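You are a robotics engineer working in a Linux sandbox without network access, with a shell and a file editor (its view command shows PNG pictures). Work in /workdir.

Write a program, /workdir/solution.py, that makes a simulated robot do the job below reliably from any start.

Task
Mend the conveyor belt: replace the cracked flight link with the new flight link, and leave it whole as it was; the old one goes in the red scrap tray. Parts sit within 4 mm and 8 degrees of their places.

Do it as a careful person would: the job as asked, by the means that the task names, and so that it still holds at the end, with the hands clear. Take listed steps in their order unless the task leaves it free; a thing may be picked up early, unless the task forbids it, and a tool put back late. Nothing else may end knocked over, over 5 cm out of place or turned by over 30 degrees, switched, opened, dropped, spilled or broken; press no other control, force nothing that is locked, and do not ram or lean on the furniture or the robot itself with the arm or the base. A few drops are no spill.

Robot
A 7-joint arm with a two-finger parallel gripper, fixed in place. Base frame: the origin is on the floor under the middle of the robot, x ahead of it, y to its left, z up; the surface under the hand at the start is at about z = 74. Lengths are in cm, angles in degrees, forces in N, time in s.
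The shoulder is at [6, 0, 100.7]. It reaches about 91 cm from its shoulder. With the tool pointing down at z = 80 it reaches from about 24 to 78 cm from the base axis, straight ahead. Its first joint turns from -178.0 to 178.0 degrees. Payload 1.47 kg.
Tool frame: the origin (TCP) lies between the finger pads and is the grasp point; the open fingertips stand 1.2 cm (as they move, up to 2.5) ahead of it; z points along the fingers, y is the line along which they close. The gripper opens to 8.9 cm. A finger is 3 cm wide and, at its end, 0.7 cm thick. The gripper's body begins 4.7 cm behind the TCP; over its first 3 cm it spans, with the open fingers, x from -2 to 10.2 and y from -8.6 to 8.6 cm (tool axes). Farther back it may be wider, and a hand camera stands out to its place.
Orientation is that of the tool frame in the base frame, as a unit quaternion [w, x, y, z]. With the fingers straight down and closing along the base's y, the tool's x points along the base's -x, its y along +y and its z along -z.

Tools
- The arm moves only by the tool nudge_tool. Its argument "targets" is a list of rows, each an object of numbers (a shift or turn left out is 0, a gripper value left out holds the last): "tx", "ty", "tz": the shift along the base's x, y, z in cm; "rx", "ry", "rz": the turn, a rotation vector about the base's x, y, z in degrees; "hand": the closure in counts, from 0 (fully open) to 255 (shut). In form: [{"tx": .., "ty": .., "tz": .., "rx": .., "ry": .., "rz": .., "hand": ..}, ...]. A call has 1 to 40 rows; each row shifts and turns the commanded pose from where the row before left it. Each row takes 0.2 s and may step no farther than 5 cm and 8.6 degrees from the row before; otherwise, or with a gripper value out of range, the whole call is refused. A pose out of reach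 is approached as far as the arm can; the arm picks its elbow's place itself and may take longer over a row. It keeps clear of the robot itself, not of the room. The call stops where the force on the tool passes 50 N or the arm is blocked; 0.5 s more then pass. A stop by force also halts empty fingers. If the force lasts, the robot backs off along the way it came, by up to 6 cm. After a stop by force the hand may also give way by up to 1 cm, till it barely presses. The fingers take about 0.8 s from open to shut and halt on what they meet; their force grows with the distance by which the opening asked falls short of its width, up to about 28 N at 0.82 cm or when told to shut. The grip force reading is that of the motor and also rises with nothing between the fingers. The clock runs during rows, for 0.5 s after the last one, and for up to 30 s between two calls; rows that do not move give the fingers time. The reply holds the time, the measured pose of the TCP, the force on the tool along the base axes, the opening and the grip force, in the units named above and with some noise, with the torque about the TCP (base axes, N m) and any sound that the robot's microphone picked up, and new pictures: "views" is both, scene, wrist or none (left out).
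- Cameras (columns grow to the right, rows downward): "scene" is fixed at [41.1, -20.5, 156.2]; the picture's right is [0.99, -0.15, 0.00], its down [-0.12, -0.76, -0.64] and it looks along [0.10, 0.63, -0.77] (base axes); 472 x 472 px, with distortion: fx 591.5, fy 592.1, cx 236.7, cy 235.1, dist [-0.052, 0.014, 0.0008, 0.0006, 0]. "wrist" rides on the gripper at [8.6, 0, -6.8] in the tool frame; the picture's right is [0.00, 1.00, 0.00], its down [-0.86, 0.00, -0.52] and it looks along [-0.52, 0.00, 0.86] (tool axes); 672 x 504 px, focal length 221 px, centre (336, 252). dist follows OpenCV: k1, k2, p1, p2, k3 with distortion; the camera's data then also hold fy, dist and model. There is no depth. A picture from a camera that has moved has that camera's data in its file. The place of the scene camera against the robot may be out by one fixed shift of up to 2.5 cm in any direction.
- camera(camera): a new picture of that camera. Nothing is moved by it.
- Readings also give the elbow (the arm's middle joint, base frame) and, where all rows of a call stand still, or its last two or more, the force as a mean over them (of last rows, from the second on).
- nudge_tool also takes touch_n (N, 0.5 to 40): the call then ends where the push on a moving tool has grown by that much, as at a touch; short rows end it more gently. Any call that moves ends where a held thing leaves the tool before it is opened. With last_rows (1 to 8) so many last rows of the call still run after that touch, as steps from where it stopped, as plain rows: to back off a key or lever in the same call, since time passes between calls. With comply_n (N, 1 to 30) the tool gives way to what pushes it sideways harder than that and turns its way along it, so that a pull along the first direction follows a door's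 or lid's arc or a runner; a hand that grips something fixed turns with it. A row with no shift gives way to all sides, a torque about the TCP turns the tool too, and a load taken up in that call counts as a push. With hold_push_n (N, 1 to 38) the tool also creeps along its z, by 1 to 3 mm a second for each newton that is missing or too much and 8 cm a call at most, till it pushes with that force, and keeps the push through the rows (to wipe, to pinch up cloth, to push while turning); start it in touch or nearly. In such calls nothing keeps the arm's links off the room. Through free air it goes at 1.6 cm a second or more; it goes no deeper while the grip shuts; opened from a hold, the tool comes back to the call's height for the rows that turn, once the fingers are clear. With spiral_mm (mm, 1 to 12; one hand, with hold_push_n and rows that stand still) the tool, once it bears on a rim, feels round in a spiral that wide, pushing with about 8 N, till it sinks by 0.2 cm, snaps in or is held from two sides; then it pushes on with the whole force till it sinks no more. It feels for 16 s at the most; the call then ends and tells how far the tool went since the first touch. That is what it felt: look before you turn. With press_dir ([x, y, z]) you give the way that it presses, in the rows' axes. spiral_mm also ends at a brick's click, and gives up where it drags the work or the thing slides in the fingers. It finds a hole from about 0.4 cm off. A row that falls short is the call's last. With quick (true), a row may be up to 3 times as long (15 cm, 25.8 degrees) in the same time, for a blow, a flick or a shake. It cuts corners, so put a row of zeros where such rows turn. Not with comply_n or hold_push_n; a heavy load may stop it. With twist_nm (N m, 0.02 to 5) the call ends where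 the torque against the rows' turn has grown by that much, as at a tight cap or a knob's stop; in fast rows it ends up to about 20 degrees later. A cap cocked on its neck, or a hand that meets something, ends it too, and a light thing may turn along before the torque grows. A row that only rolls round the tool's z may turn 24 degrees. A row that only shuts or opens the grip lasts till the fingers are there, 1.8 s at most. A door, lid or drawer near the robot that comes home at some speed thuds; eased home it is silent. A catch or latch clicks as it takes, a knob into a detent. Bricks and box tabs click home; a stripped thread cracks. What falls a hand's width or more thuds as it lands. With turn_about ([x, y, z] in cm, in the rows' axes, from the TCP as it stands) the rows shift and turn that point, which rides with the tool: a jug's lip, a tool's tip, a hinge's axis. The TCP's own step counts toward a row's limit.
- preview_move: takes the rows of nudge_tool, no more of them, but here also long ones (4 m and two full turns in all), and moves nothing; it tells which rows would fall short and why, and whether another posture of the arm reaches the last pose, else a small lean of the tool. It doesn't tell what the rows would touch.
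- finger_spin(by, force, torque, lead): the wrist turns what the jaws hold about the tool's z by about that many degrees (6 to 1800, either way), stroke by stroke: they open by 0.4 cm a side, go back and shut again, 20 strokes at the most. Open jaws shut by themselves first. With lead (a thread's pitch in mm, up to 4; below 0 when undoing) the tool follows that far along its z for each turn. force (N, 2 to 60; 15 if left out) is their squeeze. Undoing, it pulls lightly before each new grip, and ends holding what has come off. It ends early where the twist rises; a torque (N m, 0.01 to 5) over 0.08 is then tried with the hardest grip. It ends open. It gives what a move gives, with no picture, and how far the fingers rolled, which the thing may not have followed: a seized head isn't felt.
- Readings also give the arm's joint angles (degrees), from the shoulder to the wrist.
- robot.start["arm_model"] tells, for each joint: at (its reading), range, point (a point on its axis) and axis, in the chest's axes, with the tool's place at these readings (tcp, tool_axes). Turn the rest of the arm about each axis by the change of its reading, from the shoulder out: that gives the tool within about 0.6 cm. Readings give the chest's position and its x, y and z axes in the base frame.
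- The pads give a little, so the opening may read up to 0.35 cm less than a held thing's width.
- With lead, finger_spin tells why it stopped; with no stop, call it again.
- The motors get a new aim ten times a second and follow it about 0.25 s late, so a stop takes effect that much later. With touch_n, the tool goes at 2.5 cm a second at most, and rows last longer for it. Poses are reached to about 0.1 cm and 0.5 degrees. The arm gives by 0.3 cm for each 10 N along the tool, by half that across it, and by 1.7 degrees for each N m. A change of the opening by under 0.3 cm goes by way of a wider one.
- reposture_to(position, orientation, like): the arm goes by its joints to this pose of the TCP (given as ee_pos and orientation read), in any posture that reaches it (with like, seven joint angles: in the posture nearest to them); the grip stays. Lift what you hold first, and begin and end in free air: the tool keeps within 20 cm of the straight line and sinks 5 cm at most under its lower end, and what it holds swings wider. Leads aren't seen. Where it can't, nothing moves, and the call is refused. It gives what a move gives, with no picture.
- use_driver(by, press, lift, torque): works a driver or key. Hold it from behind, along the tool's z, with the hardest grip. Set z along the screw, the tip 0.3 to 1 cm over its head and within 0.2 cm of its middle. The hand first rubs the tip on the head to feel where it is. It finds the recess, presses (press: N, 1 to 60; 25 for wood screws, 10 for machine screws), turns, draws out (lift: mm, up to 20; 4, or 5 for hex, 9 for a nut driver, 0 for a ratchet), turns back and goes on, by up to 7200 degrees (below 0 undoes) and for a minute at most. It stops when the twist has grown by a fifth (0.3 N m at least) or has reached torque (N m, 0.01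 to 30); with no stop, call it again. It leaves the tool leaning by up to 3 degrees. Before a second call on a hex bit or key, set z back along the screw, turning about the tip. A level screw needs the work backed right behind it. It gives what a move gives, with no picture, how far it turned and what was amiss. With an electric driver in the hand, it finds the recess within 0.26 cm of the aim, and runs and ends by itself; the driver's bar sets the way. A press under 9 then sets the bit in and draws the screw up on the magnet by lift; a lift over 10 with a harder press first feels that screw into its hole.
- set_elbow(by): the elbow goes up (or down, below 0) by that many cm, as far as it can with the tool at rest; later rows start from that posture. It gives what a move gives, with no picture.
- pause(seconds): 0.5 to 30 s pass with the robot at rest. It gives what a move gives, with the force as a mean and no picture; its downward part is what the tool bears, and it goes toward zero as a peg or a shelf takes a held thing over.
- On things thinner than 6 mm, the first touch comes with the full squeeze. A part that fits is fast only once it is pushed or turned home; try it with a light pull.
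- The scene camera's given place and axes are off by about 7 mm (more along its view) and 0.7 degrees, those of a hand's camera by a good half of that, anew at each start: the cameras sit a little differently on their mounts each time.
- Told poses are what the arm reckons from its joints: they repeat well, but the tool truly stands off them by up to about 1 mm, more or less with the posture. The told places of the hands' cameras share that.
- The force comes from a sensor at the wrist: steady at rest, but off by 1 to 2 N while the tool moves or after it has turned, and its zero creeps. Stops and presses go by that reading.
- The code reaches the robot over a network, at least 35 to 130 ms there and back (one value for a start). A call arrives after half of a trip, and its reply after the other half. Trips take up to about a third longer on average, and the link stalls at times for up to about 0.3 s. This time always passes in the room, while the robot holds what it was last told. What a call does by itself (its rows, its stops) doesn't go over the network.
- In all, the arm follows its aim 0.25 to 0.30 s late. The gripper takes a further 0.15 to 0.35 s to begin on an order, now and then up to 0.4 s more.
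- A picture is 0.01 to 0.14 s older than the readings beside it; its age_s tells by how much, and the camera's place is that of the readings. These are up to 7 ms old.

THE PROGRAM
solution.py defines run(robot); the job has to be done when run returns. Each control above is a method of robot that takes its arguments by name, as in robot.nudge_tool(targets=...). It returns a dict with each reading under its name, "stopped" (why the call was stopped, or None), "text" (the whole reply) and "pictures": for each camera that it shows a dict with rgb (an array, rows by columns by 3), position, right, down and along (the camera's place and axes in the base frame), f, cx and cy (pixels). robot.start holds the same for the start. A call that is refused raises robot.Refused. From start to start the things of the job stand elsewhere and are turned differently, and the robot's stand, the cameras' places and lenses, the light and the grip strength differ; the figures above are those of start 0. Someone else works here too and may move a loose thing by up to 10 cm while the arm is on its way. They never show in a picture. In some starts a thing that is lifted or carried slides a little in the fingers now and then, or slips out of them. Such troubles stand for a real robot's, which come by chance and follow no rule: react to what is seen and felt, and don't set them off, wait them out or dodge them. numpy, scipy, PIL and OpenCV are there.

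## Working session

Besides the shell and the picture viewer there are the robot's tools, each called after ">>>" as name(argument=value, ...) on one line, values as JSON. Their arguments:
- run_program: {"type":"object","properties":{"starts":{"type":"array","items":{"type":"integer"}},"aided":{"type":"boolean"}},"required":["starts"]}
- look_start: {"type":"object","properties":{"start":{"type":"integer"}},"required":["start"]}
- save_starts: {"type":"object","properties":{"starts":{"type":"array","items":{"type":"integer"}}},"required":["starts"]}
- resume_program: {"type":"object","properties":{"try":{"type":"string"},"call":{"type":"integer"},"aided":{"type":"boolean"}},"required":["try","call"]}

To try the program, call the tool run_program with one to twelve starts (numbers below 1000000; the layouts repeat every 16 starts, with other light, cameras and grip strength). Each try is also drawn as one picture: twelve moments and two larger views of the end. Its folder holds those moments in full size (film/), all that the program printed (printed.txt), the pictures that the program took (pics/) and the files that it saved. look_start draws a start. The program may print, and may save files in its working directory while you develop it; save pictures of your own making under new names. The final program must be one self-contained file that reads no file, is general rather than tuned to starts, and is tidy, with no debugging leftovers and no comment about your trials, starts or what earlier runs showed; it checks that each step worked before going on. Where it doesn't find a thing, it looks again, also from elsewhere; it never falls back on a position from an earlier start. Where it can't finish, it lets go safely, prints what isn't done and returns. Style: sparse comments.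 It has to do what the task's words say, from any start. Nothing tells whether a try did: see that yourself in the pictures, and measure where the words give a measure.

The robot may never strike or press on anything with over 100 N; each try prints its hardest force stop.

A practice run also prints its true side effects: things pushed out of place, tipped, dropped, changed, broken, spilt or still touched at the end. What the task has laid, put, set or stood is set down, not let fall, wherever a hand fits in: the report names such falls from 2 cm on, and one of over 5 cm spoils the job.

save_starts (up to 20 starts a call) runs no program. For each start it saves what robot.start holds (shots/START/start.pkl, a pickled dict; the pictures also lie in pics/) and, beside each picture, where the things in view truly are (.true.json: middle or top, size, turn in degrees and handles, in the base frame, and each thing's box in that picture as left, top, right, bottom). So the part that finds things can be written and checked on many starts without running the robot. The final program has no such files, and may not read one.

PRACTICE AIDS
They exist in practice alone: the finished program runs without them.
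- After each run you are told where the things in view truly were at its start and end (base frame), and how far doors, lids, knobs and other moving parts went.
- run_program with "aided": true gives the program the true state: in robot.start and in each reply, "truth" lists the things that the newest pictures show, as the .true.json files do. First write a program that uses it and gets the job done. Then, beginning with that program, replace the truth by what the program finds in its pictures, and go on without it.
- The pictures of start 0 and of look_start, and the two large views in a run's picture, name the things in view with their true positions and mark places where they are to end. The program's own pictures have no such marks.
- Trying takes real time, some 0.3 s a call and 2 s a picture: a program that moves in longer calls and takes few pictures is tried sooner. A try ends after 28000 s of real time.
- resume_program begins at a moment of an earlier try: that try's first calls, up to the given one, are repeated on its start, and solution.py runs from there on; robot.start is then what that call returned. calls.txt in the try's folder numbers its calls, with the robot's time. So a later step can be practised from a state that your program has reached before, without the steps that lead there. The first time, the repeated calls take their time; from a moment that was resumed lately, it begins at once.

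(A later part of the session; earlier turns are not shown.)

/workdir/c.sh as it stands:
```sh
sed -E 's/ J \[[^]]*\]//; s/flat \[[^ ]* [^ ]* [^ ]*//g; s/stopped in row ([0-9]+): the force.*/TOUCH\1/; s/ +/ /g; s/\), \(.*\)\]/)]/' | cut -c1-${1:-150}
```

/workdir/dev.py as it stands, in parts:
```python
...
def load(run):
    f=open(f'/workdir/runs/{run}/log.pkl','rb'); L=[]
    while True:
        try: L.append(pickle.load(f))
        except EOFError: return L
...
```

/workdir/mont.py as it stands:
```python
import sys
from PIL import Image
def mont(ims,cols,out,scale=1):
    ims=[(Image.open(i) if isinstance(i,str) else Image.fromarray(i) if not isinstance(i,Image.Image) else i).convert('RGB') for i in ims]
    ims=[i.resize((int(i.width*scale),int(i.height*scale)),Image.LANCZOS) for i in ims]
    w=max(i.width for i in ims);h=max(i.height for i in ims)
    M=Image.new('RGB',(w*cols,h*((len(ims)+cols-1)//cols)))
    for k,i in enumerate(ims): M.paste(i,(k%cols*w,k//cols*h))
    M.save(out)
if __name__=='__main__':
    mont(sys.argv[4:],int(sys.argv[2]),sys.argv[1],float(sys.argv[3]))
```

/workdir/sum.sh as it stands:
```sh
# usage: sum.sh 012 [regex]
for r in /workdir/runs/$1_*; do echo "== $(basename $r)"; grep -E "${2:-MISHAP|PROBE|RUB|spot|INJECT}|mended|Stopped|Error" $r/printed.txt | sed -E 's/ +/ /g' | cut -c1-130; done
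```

>>> run_program(starts=[31,19,20,21,24,25,27,28], aided=true)

```text
start 31: the program ran to its end; ended at 352 s after 173 calls; force stops 0; side effects: none; picture: runs/017_start31/film.png
truly, at the start (base frame, cm): flat belt link middle [43.1, 36.1, 77.9], turned -45.0 degrees; flat belt link middle [46.7, 32.5, 77.9], turned -45.0 degrees; flat belt link middle [53.7, 25.5, 77.9], turned -45.0 degrees; flat belt link middle [57.3, 21.9, 77.9], turned -45.0 degrees; new flight link middle [39.2, 57.2, 76.7], turned -53.0 degrees; white hinge rod middle [44.1, 33.5, 77.8], turned -45.0 degrees; white hinge rod middle [47.7, 30.0, 77.8], turned -45.0 degrees; white hinge rod middle [51.2, 26.5, 77.8], turned -45.0 degrees; white hinge rod middle [54.7, 22.9, 77.8], turned -45.0 degrees; cracked flight link middle [50.2, 29.0, 79.7], turned -45.0 degrees; scrap tray top [67.2, 5.0, 74.4], turned -45.0 degrees; rod rest middle [26.9, 29.7, 75.1], turned -45.0 degrees
truly, at the end (base frame, cm): flat belt link middle [43.1, 36.1, 77.9], turned -45.0 degrees; flat belt link middle [46.8, 32.5, 77.9], turned -45.0 degrees; flat belt link middle [53.8, 25.5, 77.9], turned -45.0 degrees; flat belt link middle [57.3, 21.9, 77.9], turned -45.0 degrees; new flight link middle [50.3, 29.0, 79.7], turned -45.0 degrees; white hinge rod middle [44.2, 33.5, 77.8], turned -45.0 degrees; white hinge rod middle [47.8, 30.0, 77.8], turned 134.0 degrees; white hinge rod middle [51.3, 26.5, 77.8], turned -45.0 degrees; white hinge rod middle [54.7, 22.9, 77.8], turned -45.0 degrees; cracked flight link middle [66.1, 5.0, 77.1], turned -45.0 degrees; scrap tray top [67.2, 5.0, 74.4], turned -45.0 degrees; rod rest middle [26.9, 29.8, 75.1], turned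 -45.0 degrees; red scrap tray middle [67.2, 5.0, 76.0], turned -45.0 degrees; belt leaflet middle [75.1, 49.3, 87.3], turned -33.0 degrees

start 19: the program ran to its end; ended at 374 s after 181 calls; force stops 0; side effects: none; picture: runs/017_start19/film.png
truly, at the start (base frame, cm): flat belt link middle [50.2, 50.2, 77.9], turned -45.0 degrees; flat belt link middle [53.7, 46.7, 77.9], turned -45.0 degrees; flat belt link middle [60.8, 39.6, 77.9], turned -45.0 degrees; flat belt link middle [64.3, 36.1, 77.9], turned -45.0 degrees; new flight link middle [40.5, 67.8, 76.7], turned -171.0 degrees; white hinge rod middle [51.2, 47.7, 77.8], turned -45.0 degrees; white hinge rod middle [54.7, 44.2, 77.8], turned -45.0 degrees; white hinge rod middle [58.3, 40.6, 77.8], turned -45.0 degrees; white hinge rod middle [61.8, 37.1, 77.8], turned -45.0 degrees; cracked flight link middle [57.3, 43.2, 79.7], turned -45.0 degrees; scrap tray top [74.2, 19.1, 74.4], turned -45.0 degrees; rod rest middle [33.9, 43.9, 75.1], turned -45.0 degrees
truly, at the end (base frame, cm): flat belt link middle [50.2, 50.2, 77.9], turned -45.0 degrees; flat belt link middle [53.8, 46.7, 77.9], turned -45.0 degrees; flat belt link middle [60.8, 39.6, 77.9], turned -46.0 degrees; flat belt link middle [64.3, 36.1, 77.9], turned -45.0 degrees; new flight link middle [57.3, 43.2, 79.7], turned -46.0 degrees; white hinge rod middle [51.2, 47.7, 77.8], turned -45.0 degrees; white hinge rod middle [54.8, 44.2, 77.8], turned -45.0 degrees; white hinge rod middle [58.3, 40.7, 77.8], turned -46.0 degrees; white hinge rod middle [61.8, 37.1, 77.8], turned -45.0 degrees; cracked flight link middle [73.4, 19.3, 77.1], turned -45.0 degrees; scrap tray top [74.2, 19.1, 74.4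], turned -45.0 degrees; rod rest middle [33.9, 43.9, 75.1], turned -45.0 degrees; red scrap tray middle [74.2, 19.1, 76.0], turned -45.0 degrees; belt leaflet middle [84.8, 60.3, 87.3], turned -57.0 degrees

start 20: the program ran to its end; ended at 324 s after 159 calls; force stops 0; side effects: none; picture: runs/017_start20/film.png
truly, at the start (base frame, cm): flat belt link middle [43.1, 57.3, 77.9], turned -45.0 degrees; flat belt link middle [46.6, 53.8, 77.9], turned -45.0 degrees; flat belt link middle [53.7, 46.7, 77.9], turned -45.0 degrees; flat belt link middle [57.3, 43.2, 77.9], turned -45.0 degrees; new flight link middle [39.2, 75.4, 76.7], turned 81.0 degrees; white hinge rod middle [44.1, 54.8, 77.8], turned -45.0 degrees; white hinge rod middle [47.7, 51.2, 77.8], turned -45.0 degrees; white hinge rod middle [51.2, 47.7, 77.8], turned -45.0 degrees; white hinge rod middle [54.7, 44.2, 77.8], turned -45.0 degrees; cracked flight link middle [50.2, 50.2, 79.7], turned -45.0 degrees; scrap tray top [67.2, 26.2, 74.4], turned -45.0 degrees
truly, at the end (base frame, cm): flat belt link middle [43.1, 57.3, 77.9], turned -45.0 degrees; flat belt link middle [46.6, 53.9, 77.9], turned -45.0 degrees; flat belt link middle [53.7, 46.8, 77.9], turned -45.0 degrees; flat belt link middle [57.3, 43.2, 77.9], turned -45.0 degrees; new flight link middle [50.2, 50.2, 79.7], turned -45.0 degrees; white hinge rod middle [44.1, 54.8, 77.8], turned -45.0 degrees; white hinge rod middle [47.7, 51.3, 77.9], turned -45.0 degrees; white hinge rod middle [51.2, 47.8, 77.8], turned -45.0 degrees; white hinge rod middle [54.7, 44.2, 77.8], turned -45.0 degrees; cracked flight link middle [66.2, 26.3, 77.1], turned -45.0 degrees; scrap tray top [67.2, 26.2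, 74.4], turned -45.0 degrees; rod rest middle [26.8, 50.9, 75.1], turned -45.0 degrees; belt leaflet middle [76.6, 58.5, 87.3], turned -49.0 degrees; red scrap tray middle [67.2, 26.2, 76.0], turned -45.0 degrees

start 21: the program ran to its end; ended at 346 s after 178 calls; force stops 0; side effects: none; picture: runs/017_start21/film.png
truly, at the start (base frame, cm): flat belt link middle [39.6, 53.8, 77.9], turned -45.0 degrees; flat belt link middle [43.1, 50.2, 77.9], turned -45.0 degrees; flat belt link middle [50.2, 43.2, 77.9], turned -45.0 degrees; flat belt link middle [53.7, 39.6, 77.9], turned -45.0 degrees; new flight link middle [27.3, 65.2, 76.7], turned 0.0 degrees; white hinge rod middle [40.6, 51.2, 77.8], turned -45.0 degrees; white hinge rod middle [44.1, 47.7, 77.8], turned -45.0 degrees; white hinge rod middle [47.7, 44.2, 77.8], turned -45.0 degrees; white hinge rod middle [51.2, 40.6, 77.8], turned -45.0 degrees; cracked flight link middle [46.7, 46.7, 79.7], turned -45.0 degrees; scrap tray top [63.6, 22.7, 74.4], turned -45.0 degrees; rod rest middle [23.3, 47.4, 75.1], turned -45.0 degrees; red scrap tray middle [63.6, 22.7, 76.0], turned -45.0 degrees
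truly, at the end (base frame, cm): flat belt link middle [39.5, 53.8, 77.9], turned -45.0 degrees; flat belt link middle [43.0, 50.4, 77.9], turned -45.0 degrees; flat belt link middle [50.1, 43.3, 77.9], turned -45.0 degrees; flat belt link middle [53.6, 39.7, 77.9], turned -46.0 degrees; new flight link middle [46.5, 46.9, 79.7], turned -45.0 degrees; white hinge rod middle [40.5, 51.3, 77.8], turned -45.0 degrees; white hinge rod middle [44.0, 47.9, 77.8], turned -45.0 degrees; white hinge rod middle [47.5, 44.4, 77.8], turned -45.0 degrees; white hinge rod middle [51.0, 40.7, 77.9], turned -45.0 degrees; cracked flight link middle [62.8, 22.8, 77.1], turned -45.0 degrees; scrap tray top [63.6, 22.7, 74.4], turned -45.0 degrees; rod rest middle [23.3, 47.5, 75.1], turned -45.0 degrees; belt leaflet middle [72.5, 59.2, 87.3], turned -61.0 degrees; red scrap tray middle [63.6, 22.7, 76.0], turned -45.0 degrees

start 24: the program ran to its end; ended at 291 s after 148 calls; force stops 0; side effects: none; picture: runs/017_start24/film.png
truly, at the start (base frame, cm): flat belt link middle [46.7, 39.6, 77.9], turned -45.0 degrees; flat belt link middle [50.2, 36.1, 77.9], turned -45.0 degrees; flat belt link middle [57.3, 29.0, 77.9], turned -45.0 degrees; flat belt link middle [60.8, 25.5, 77.9], turned -45.0 degrees; new flight link middle [37.1, 57.0, 76.7], turned -105.0 degrees; white hinge rod middle [47.7, 37.1, 77.8], turned -45.0 degrees; white hinge rod middle [51.2, 33.6, 77.8], turned -45.0 degrees; white hinge rod middle [54.7, 30.0, 77.8], turned -45.0 degrees; white hinge rod middle [58.3, 26.5, 77.8], turned -45.0 degrees; cracked flight link middle [53.7, 32.5, 79.7], turned -45.0 degrees; scrap tray top [70.7, 8.5, 74.4], turned -45.0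 degrees; red scrap tray middle [70.7, 8.5, 76.0], turned -45.0 degrees
truly, at the end (base frame, cm): flat belt link middle [46.7, 39.7, 77.9], turned -45.0 degrees; flat belt link middle [50.2, 36.1, 77.9], turned -46.0 degrees; flat belt link middle [57.3, 29.0, 77.9], turned -45.0 degrees; flat belt link middle [60.8, 25.5, 77.9], turned -45.0 degrees; new flight link middle [53.8, 32.5, 79.7], turned -46.0 degrees; white hinge rod middle [47.7, 37.2, 77.8], turned -46.0 degrees; white hinge rod middle [51.3, 33.6, 77.9], turned -46.0 degrees; white hinge rod middle [54.8, 30.0, 77.8], turned -45.0 degrees; white hinge rod middle [58.3, 26.5, 77.8], turned -45.0 degrees; cracked flight link middle [70.3, 8.3, 77.1], turned -47.0 degrees; scrap tray top [71.1, 8.2, 74.4], turned -47.0 degrees; rod rest middle [30.4, 33.2, 75.1], turned -45.0 degrees; belt leaflet middle [75.0, 53.2, 87.3], turned -61.0 degrees; red scrap tray middle [71.1, 8.2, 76.0], turned -47.0 degrees

start 25: the program ran to its end; ended at 337 s after 166 calls; force stops 0; side effects: none; picture: runs/017_start25/film.png
truly, at the start (base frame, cm): flat belt link middle [43.1, 43.2, 77.9], turned -45.0 degrees; flat belt link middle [46.7, 39.6, 77.9], turned -45.0 degrees; flat belt link middle [53.7, 32.5, 77.9], turned -45.0 degrees; flat belt link middle [57.3, 29.0, 77.9], turned -45.0 degrees; new flight link middle [33.9, 58.5, 76.7], turned -139.0 degrees; white hinge rod middle [44.1, 40.6, 77.8], turned -45.0 degrees; white hinge rod middle [47.7, 37.1, 77.8], turned -45.0 degrees; white hinge rod middle [51.2, 33.6, 77.8], turned -45.0 degrees; white hinge rod middle [54.7, 30.0, 77.8], turned -45.0 degrees; cracked flight link middle [50.2, 36.1, 79.7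], turned -45.0 degrees; scrap tray top [67.2, 12.0, 74.4], turned -45.0 degrees; rod rest middle [26.9, 36.8, 75.1], turned -45.0 degrees
truly, at the end (base frame, cm): flat belt link middle [43.1, 43.2, 77.9], turned -45.0 degrees; flat belt link middle [46.7, 39.6, 77.9], turned -45.0 degrees; flat belt link middle [53.8, 32.6, 77.9], turned -45.0 degrees; flat belt link middle [57.3, 29.0, 77.9], turned -45.0 degrees; new flight link middle [50.2, 36.1, 79.7], turned -45.0 degrees; white hinge rod middle [44.1, 40.6, 77.8], turned -45.0 degrees; white hinge rod middle [47.7, 37.1, 77.8], turned -45.0 degrees; white hinge rod middle [51.3, 33.6, 77.8], turned -45.0 degrees; white hinge rod middle [54.7, 30.0, 77.8], turned -45.0 degrees; cracked flight link middle [66.3, 12.2, 77.1], turned -45.0 degrees; scrap tray top [67.2, 12.0, 74.4], turned -45.0 degrees; rod rest middle [26.9, 36.8, 75.1], turned -45.0 degrees; red scrap tray middle [67.2, 12.0, 76.0], turned -45.0 degrees; belt leaflet middle [74.8, 55.7, 87.3], turned -51.0 degrees

start 27: the program ran to its end; ended at 346 s after 169 calls; force stops 0; side effects: none; picture: runs/017_start27/film.png
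truly, at the start (base frame, cm): flat belt link middle [43.1, 43.2, 77.9], turned -45.0 degrees; flat belt link middle [46.7, 39.6, 77.9], turned -45.0 degrees; flat belt link middle [53.7, 32.5, 77.9], turned -45.0 degrees; flat belt link middle [57.3, 29.0, 77.9], turned -45.0 degrees; new flight link middle [30.1, 57.2, 76.7], turned -72.0 degrees; white hinge rod middle [44.1, 40.6, 77.8], turned -45.0 degrees; white hinge rod middle [47.7, 37.1, 77.8], turned -45.0 degrees; white hinge rod middle [51.2, 33.6, 77.8], turned -45.0 degrees; white hinge rod middle [54.7, 30.0, 77.8], turned -45.0 degrees; cracked flight link middle [50.2, 36.1, 79.7], turned -45.0 degrees; scrap tray top [67.2, 12.0, 74.4], turned -45.0 degrees; rod rest middle [26.9, 36.8, 75.1], turned -45.0 degrees; red scrap tray middle [67.2, 12.0, 76.0], turned -45.0 degrees
truly, at the end (base frame, cm): flat belt link middle [43.1, 43.1, 77.9], turned -46.0 degrees; flat belt link middle [46.7, 39.6, 77.9], turned -45.0 degrees; flat belt link middle [53.7, 32.6, 77.9], turned -45.0 degrees; flat belt link middle [57.3, 29.0, 77.9], turned -45.0 degrees; new flight link middle [50.2, 36.1, 79.7], turned -45.0 degrees; white hinge rod middle [44.1, 40.6, 77.8], turned -45.0 degrees; white hinge rod middle [47.7, 37.1, 77.8], turned 135.0 degrees; white hinge rod middle [51.3, 33.6, 77.8], turned -45.0 degrees; white hinge rod middle [54.7, 30.0, 77.8], turned -45.0 degrees; cracked flight link middle [66.2, 12.2, 77.1], turned -45.0 degrees; scrap tray top [67.2, 12.0, 74.4], turned -45.0 degrees; rod rest middle [26.9, 36.8, 75.1], turned -45.0 degrees; red scrap tray middle [67.2, 12.0, 76.0], turned -45.0 degrees; belt leaflet middle [74.8, 53.8, 87.3], turned -50.0 degrees

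start 28: the program ran to its end; ended at 350 s after 171 calls; force stops 0; side effects: none; picture: runs/017_start28/film.png
truly, at the start (base frame, cm): flat belt link middle [39.6, 53.8, 77.9], turned -45.0 degrees; flat belt link middle [43.1, 50.2, 77.9], turned -45.0 degrees; flat belt link middle [50.2, 43.2, 77.9], turned -45.0 degrees; flat belt link middle [53.7, 39.6, 77.9], turned -45.0 degrees; new flight link middle [18.5, 62.6, 76.7], turned 132.0 degrees; white hinge rod middle [40.6, 51.2, 77.8], turned -45.0 degrees; white hinge rod middle [44.1, 47.7, 77.8], turned -45.0 degrees; white hinge rod middle [47.7, 44.2, 77.8], turned -45.0 degrees; white hinge rod middle [51.2, 40.6, 77.8], turned -45.0 degrees; cracked flight link middle [46.7, 46.7, 79.7], turned -45.0 degrees; scrap tray top [63.6, 22.7, 74.4], turned -45.0 degrees; rod rest middle [23.3, 47.4, 75.1], turned -45.0 degrees
truly, at the end (base frame, cm): flat belt link middle [39.6, 53.8, 77.9], turned -45.0 degrees; flat belt link middle [43.1, 50.3, 77.9], turned -45.0 degrees; flat belt link middle [50.2, 43.2, 77.9], turned -45.0 degrees; flat belt link middle [53.7, 39.6, 77.9], turned -45.0 degrees; new flight link middle [46.7, 46.7, 79.7], turned -45.0 degrees; white hinge rod middle [40.6, 51.2, 77.8], turned -45.0 degrees; white hinge rod middle [44.2, 47.8, 77.8], turned -45.0 degrees; white hinge rod middle [47.7, 44.2, 77.8], turned -45.0 degrees; white hinge rod middle [51.2, 40.6, 77.8], turned -45.0 degrees; cracked flight link middle [63.4, 21.8, 77.1], turned -44.0 degrees; scrap tray top [64.4, 21.7, 74.4], turned -44.0 degrees; rod rest middle [23.3, 47.4, 75.1], turned -45.0 degrees; belt leaflet middle [72.6, 57.4, 87.3], turned -46.0 degrees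; red scrap tray middle [64.4, 21.7, 76.0], turned -44.0 degrees
```

```bash
cd /workdir && ./sum.sh 017 'MISHAP|PROBE|RUB|spot|CAUGHT|grasp .* link' | grep -v " 0 0$"; python3 - <<'E'
from dev import *
L=load('017_start31'); L2=load('017_start27')
mont([np.asarray(l[-1]['pic']['rgb'],np.uint8)[40:330,130:540] for l in (L,L2)],2,'/tmp/v.png',1.8)
E
```

```text
== 017_start19
MISHAP the held thing left the tool
grasp new link [0. 0. 5.16] [-24. -0. 0.] 12 12
spot [-13.94 70.98 74.02] [ -0. -0. -123.36]
MISHAP a place is out of reach
spot [ 7.07 52.99 74.02] [ 0. 0. -31.15]
The belt is mended.
== 017_start20
grasp new link [-0.4 0. 5.53] [ 0. -30. 0.] 45 45
MISHAP the held thing left the tool
grasp new link [-0.28 0. 5.5 ] [ -7.93 -17.97 -1.26] 31 31
spot [-30.14 64.87 74.04] [ 0. 0. 120.09]
MISHAP the held thing left the tool
The belt is mended.
== 017_start21
MISHAP the held thing left the tool
CAUGHT -0.8014700369806667
MISHAP the head of the hinge rod isn't to be seen
MISHAP the held thing left the tool
The belt is mended.
== 017_start24
MISHAP the held thing left the tool
MISHAP the held thing left the tool
RUB [ 0.03 -0.05 0. ] [-0.29 -0.14 0.2 ]
The belt is mended.
== 017_start25
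MISHAP the held thing left the tool
MISHAP the hinge rod has slipped out
MISHAP the hinge rod didn't come out
The belt is mended.
== 017_start27
MISHAP the hinge rod didn't come out
MISHAP the held thing left the tool
spot [10.01 43.11 74.03] [0. 0. 0.13]
MISHAP the new link doesn't go between its neighbours
The belt is mended.
== 017_start28
MISHAP the hinge rod didn't come out
MISHAP the hinge rod didn't come out
MISHAP the held thing left the tool
RUB [-0.01 0.02 0.03] [-0.32 0.02 -0.01]
The belt is mended.
== 017_start31
MISHAP the held thing left the tool
MISHAP the held thing left the tool
MISHAP the held thing left the tool
The belt is mended.
```

View /tmp/v.png

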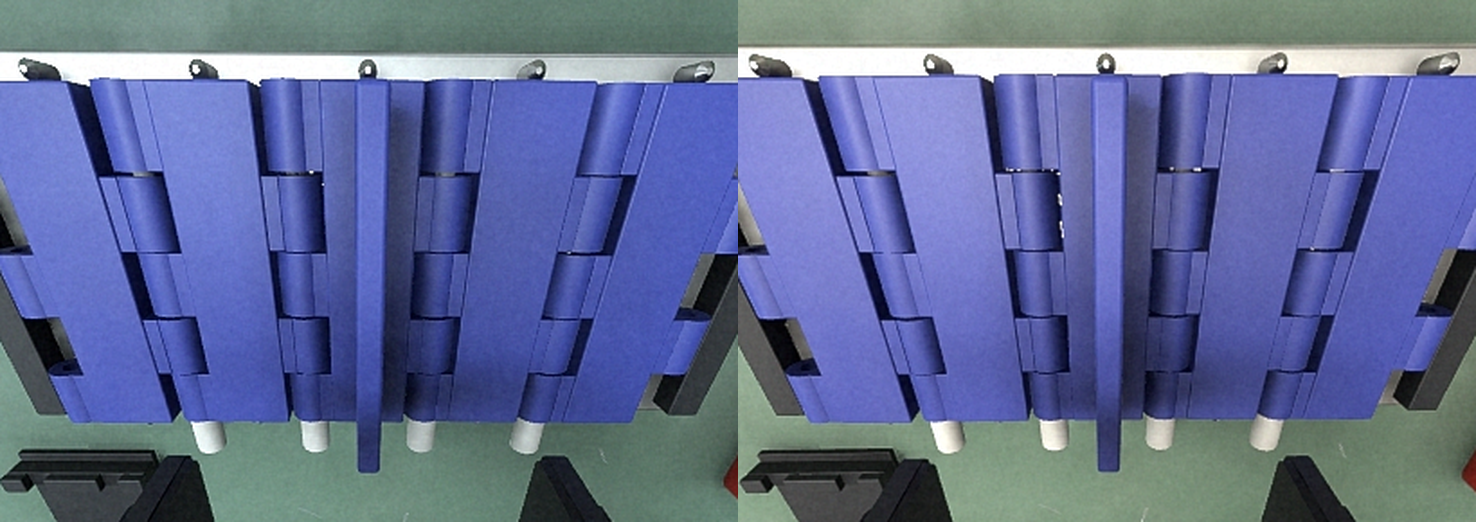

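```bash
cd /workdir && grep -B9 -A12 CAUGHT runs/017_start21/printed.txt | ./c.sh 150 | grep -v "wrist *$"; grep ^links runs/017_start21/printed.txt | ./c.sh; echo ====; awk '/STEP set the new/,/STEP push/' runs/017_start27/printed.txt | grep -E "^links|^held|PECK|RUB|INJECT|MISHAP|new f" | ./c.sh 130
```

```text
held [ 0.05 -1.57 2.08] [ 1.82 0. -0.33]
 #100 t194.3 [2.44, 44.96, 79.76] F [0.1, -0.3, -0.2] g 1.28 
 #101 pic 35 wrist white[2.33, 51.69, 78.0]y1t90
adopt hinge rod [(0.97, 0.03)] [ 2.39 46.47 77.67] [-1.86 0.34 0.51]
held [ 0.02 -1.57 2.04] [ 1.63 0. -0.22]
 #102 t196.2 [2.45, 45.62, 79.74] F [0.0, 0.0, -0.3] g 1.28 
 #103 t198.7 [2.4, 47.48, 79.71] F [-0.1, -0.1, 0.1] g 1.28 
INJECT 23 33 1.28
 #105 t206.7 [2.4, 57.36, 79.83] F [-0.4, 0.5, -0.4] g 1.28 
CAUGHT -0.8014700369806667
 #106 t208.1 [2.34, 56.77, 79.75] F [0.9, 0.6, 1.7] g 1.28 
 #107 t210.0 [2.15, 58.28, 79.77] F [0.3, -2.1, 1.3] g 1.28 
 #108 t211.0 [2.28, 58.32, 79.76] F [-1.3, -2.3, 2.5] g 1.28 
 #109 t212.8 [2.46, 58.44, 79.65] F [0.1, 0.0, 0.2] g 2.48 
 #110 t214.2 [2.5, 58.41, 83.74] F [-0.1, -0.4, 0.3] g 2.48 
 #111 t216.5 [-0.13, 61.94, 85.94] F [0.0, 0.0, -0.3] g 8.88 
 #112 pic 36 wrist new f[-0.28, 66.04, 79.7]y0t0 white[-7.64, 64.91, 77.8]y0t90 white[2.26, 63.07, 77.8]y0t90 white[7.35, 64.91, 77.8]y0t90
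links 0.89 [-10.07 0.05 0.19] [-5.17 0.05 0.18] [ 4.8 0.11 -0.36] [ 9.89 0.06 -0.7 ] [-0.24 0.11 0.16]
adopt new link [(0.8, 0.0)] [-0.27 66.08 77. ] [0. 0. 0.12]
adopt hinge rod [(0.48, 0.08)] None
MISHAP the head of the hinge rod isn't to be seen
links 0.95 [-10.02 0.03 -0.07] [-5.03 0.02 -0.21] [ 4.96 -0. 0.25] [10.02 0.05 0.04]
links 0.95 [-10.03 0.04 -0.09] [-5.04 0.02 -0.22] [ 4.94 -0.01 0.22] [9.99 0.04 0.02]
links 0.93 [-10.03 0.04 -0.09] [-5.04 0.02 -0.22] [ 4.93 -0.01 0.24] [ 9.99 0.04 -0.03] [-0.05 -0.01 0.46]
links 0.89 [-10.07 0.05 0.19] [-5.17 0.05 0.18] [ 4.8 0.11 -0.36] [ 9.89 0.06 -0.7 ] [-0.24 0.11 0.16]
links 0.92 [-10.08 0.01 0.13] [-5.18 -0. 0.11] [ 4.76 0.06 -0.23] [ 9.88 0.02 -0.68] [-0.22 0.06 -0.04]
links 0.88 [-10.1 0.01 -0.08] [-5.2 0.05 -0.06] [ 4.76 0.06 -0.16] [ 9.87 0.02 -0.64] [-0.26 0.06 -0.29]
====
links 0.96 [-9.99 0.01 -0.02] [-5.03 -0.02 -0.23] [ 4.94 -0.02 -0.16] [10.01 0.02 -0.03]
 #98 pic 32 wrist new f[-19.23, 61.66, 79.5]y-27t0
held [-0. 0.02 4.89] [ 0.4 -0.53 0.2 ]
INJECT 10 16 0.81
 #101 pic 33 wrist new f[9.9, 60.95, 81.0]y0t0 white[2.76, 59.89, 77.8]y0t90
held [-0.03 0.14 6.8 ] [ 0.28 -0.73 0.36]
 #103 pic 34 wrist new f[9.97, 61.02, 83.1]y1t0
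held [-0.08 0.13 6.84] [ 0.35 -0.78 0.44]
 #105 pic 35 wrist new f[9.9, 60.95, 83.0]y1t1
held [-0.06 0.15 6.81] [ 0.18 -0.84 0.41]
MISHAP the new link doesn't go between its neighbours
 #113 pic 36 wrist new f[9.97, 43.06, 76.7]y1t0
links 0.97 [-9.73 -0.02 -0.13] [-4.81 -0.05 -0.08] [ 4.95 -0.04 -0.07] [10.02 0.01 -0.06]
 #126 pic 41 wrist new f[9.97, 43.06, 79.5]y0t0
held [-0.01 -0.01 4.79] [ 0.33 -0.4 0.11]
 #128 pic 42 wrist new f[10.04, 60.95, 83.0]y0t1
held [-0.04 0.03 4.8 ] [-0.04 -0.63 0.31]
PECK [-0.02 0.06 -0.03] [ 0.12 0.22 -0.11]
 #134 pic 43 wrist new f[10.04, 60.95, 79.7]y0t0 white[2.62, 59.89, 77.8]y0t90
links 0.96 [-9.79 -0.03 0.24] [-4.88 -0.04 0.18] [ 5. -0.03 0.22] [10.03 0.01 -0.09] [ 0.04 -0.03 0.22]
```

```bash
cd /workdir && cat build.sh && wc -l src/*.py
```

```text
cd /workdir
if [ "$1" = final ]; then cat src/[a-z]_*.py | grep -v '# DEV$' > solution.py; else cat src/[a-z]_*.py $1 spy.py > solution.py; fi
python3 -m py_compile solution.py
  251 src/a_geom.py
  372 src/b_vision.py
  146 src/c_arm.py
  323 src/d_bench.py
  270 src/e_job.py
 1362 total
```

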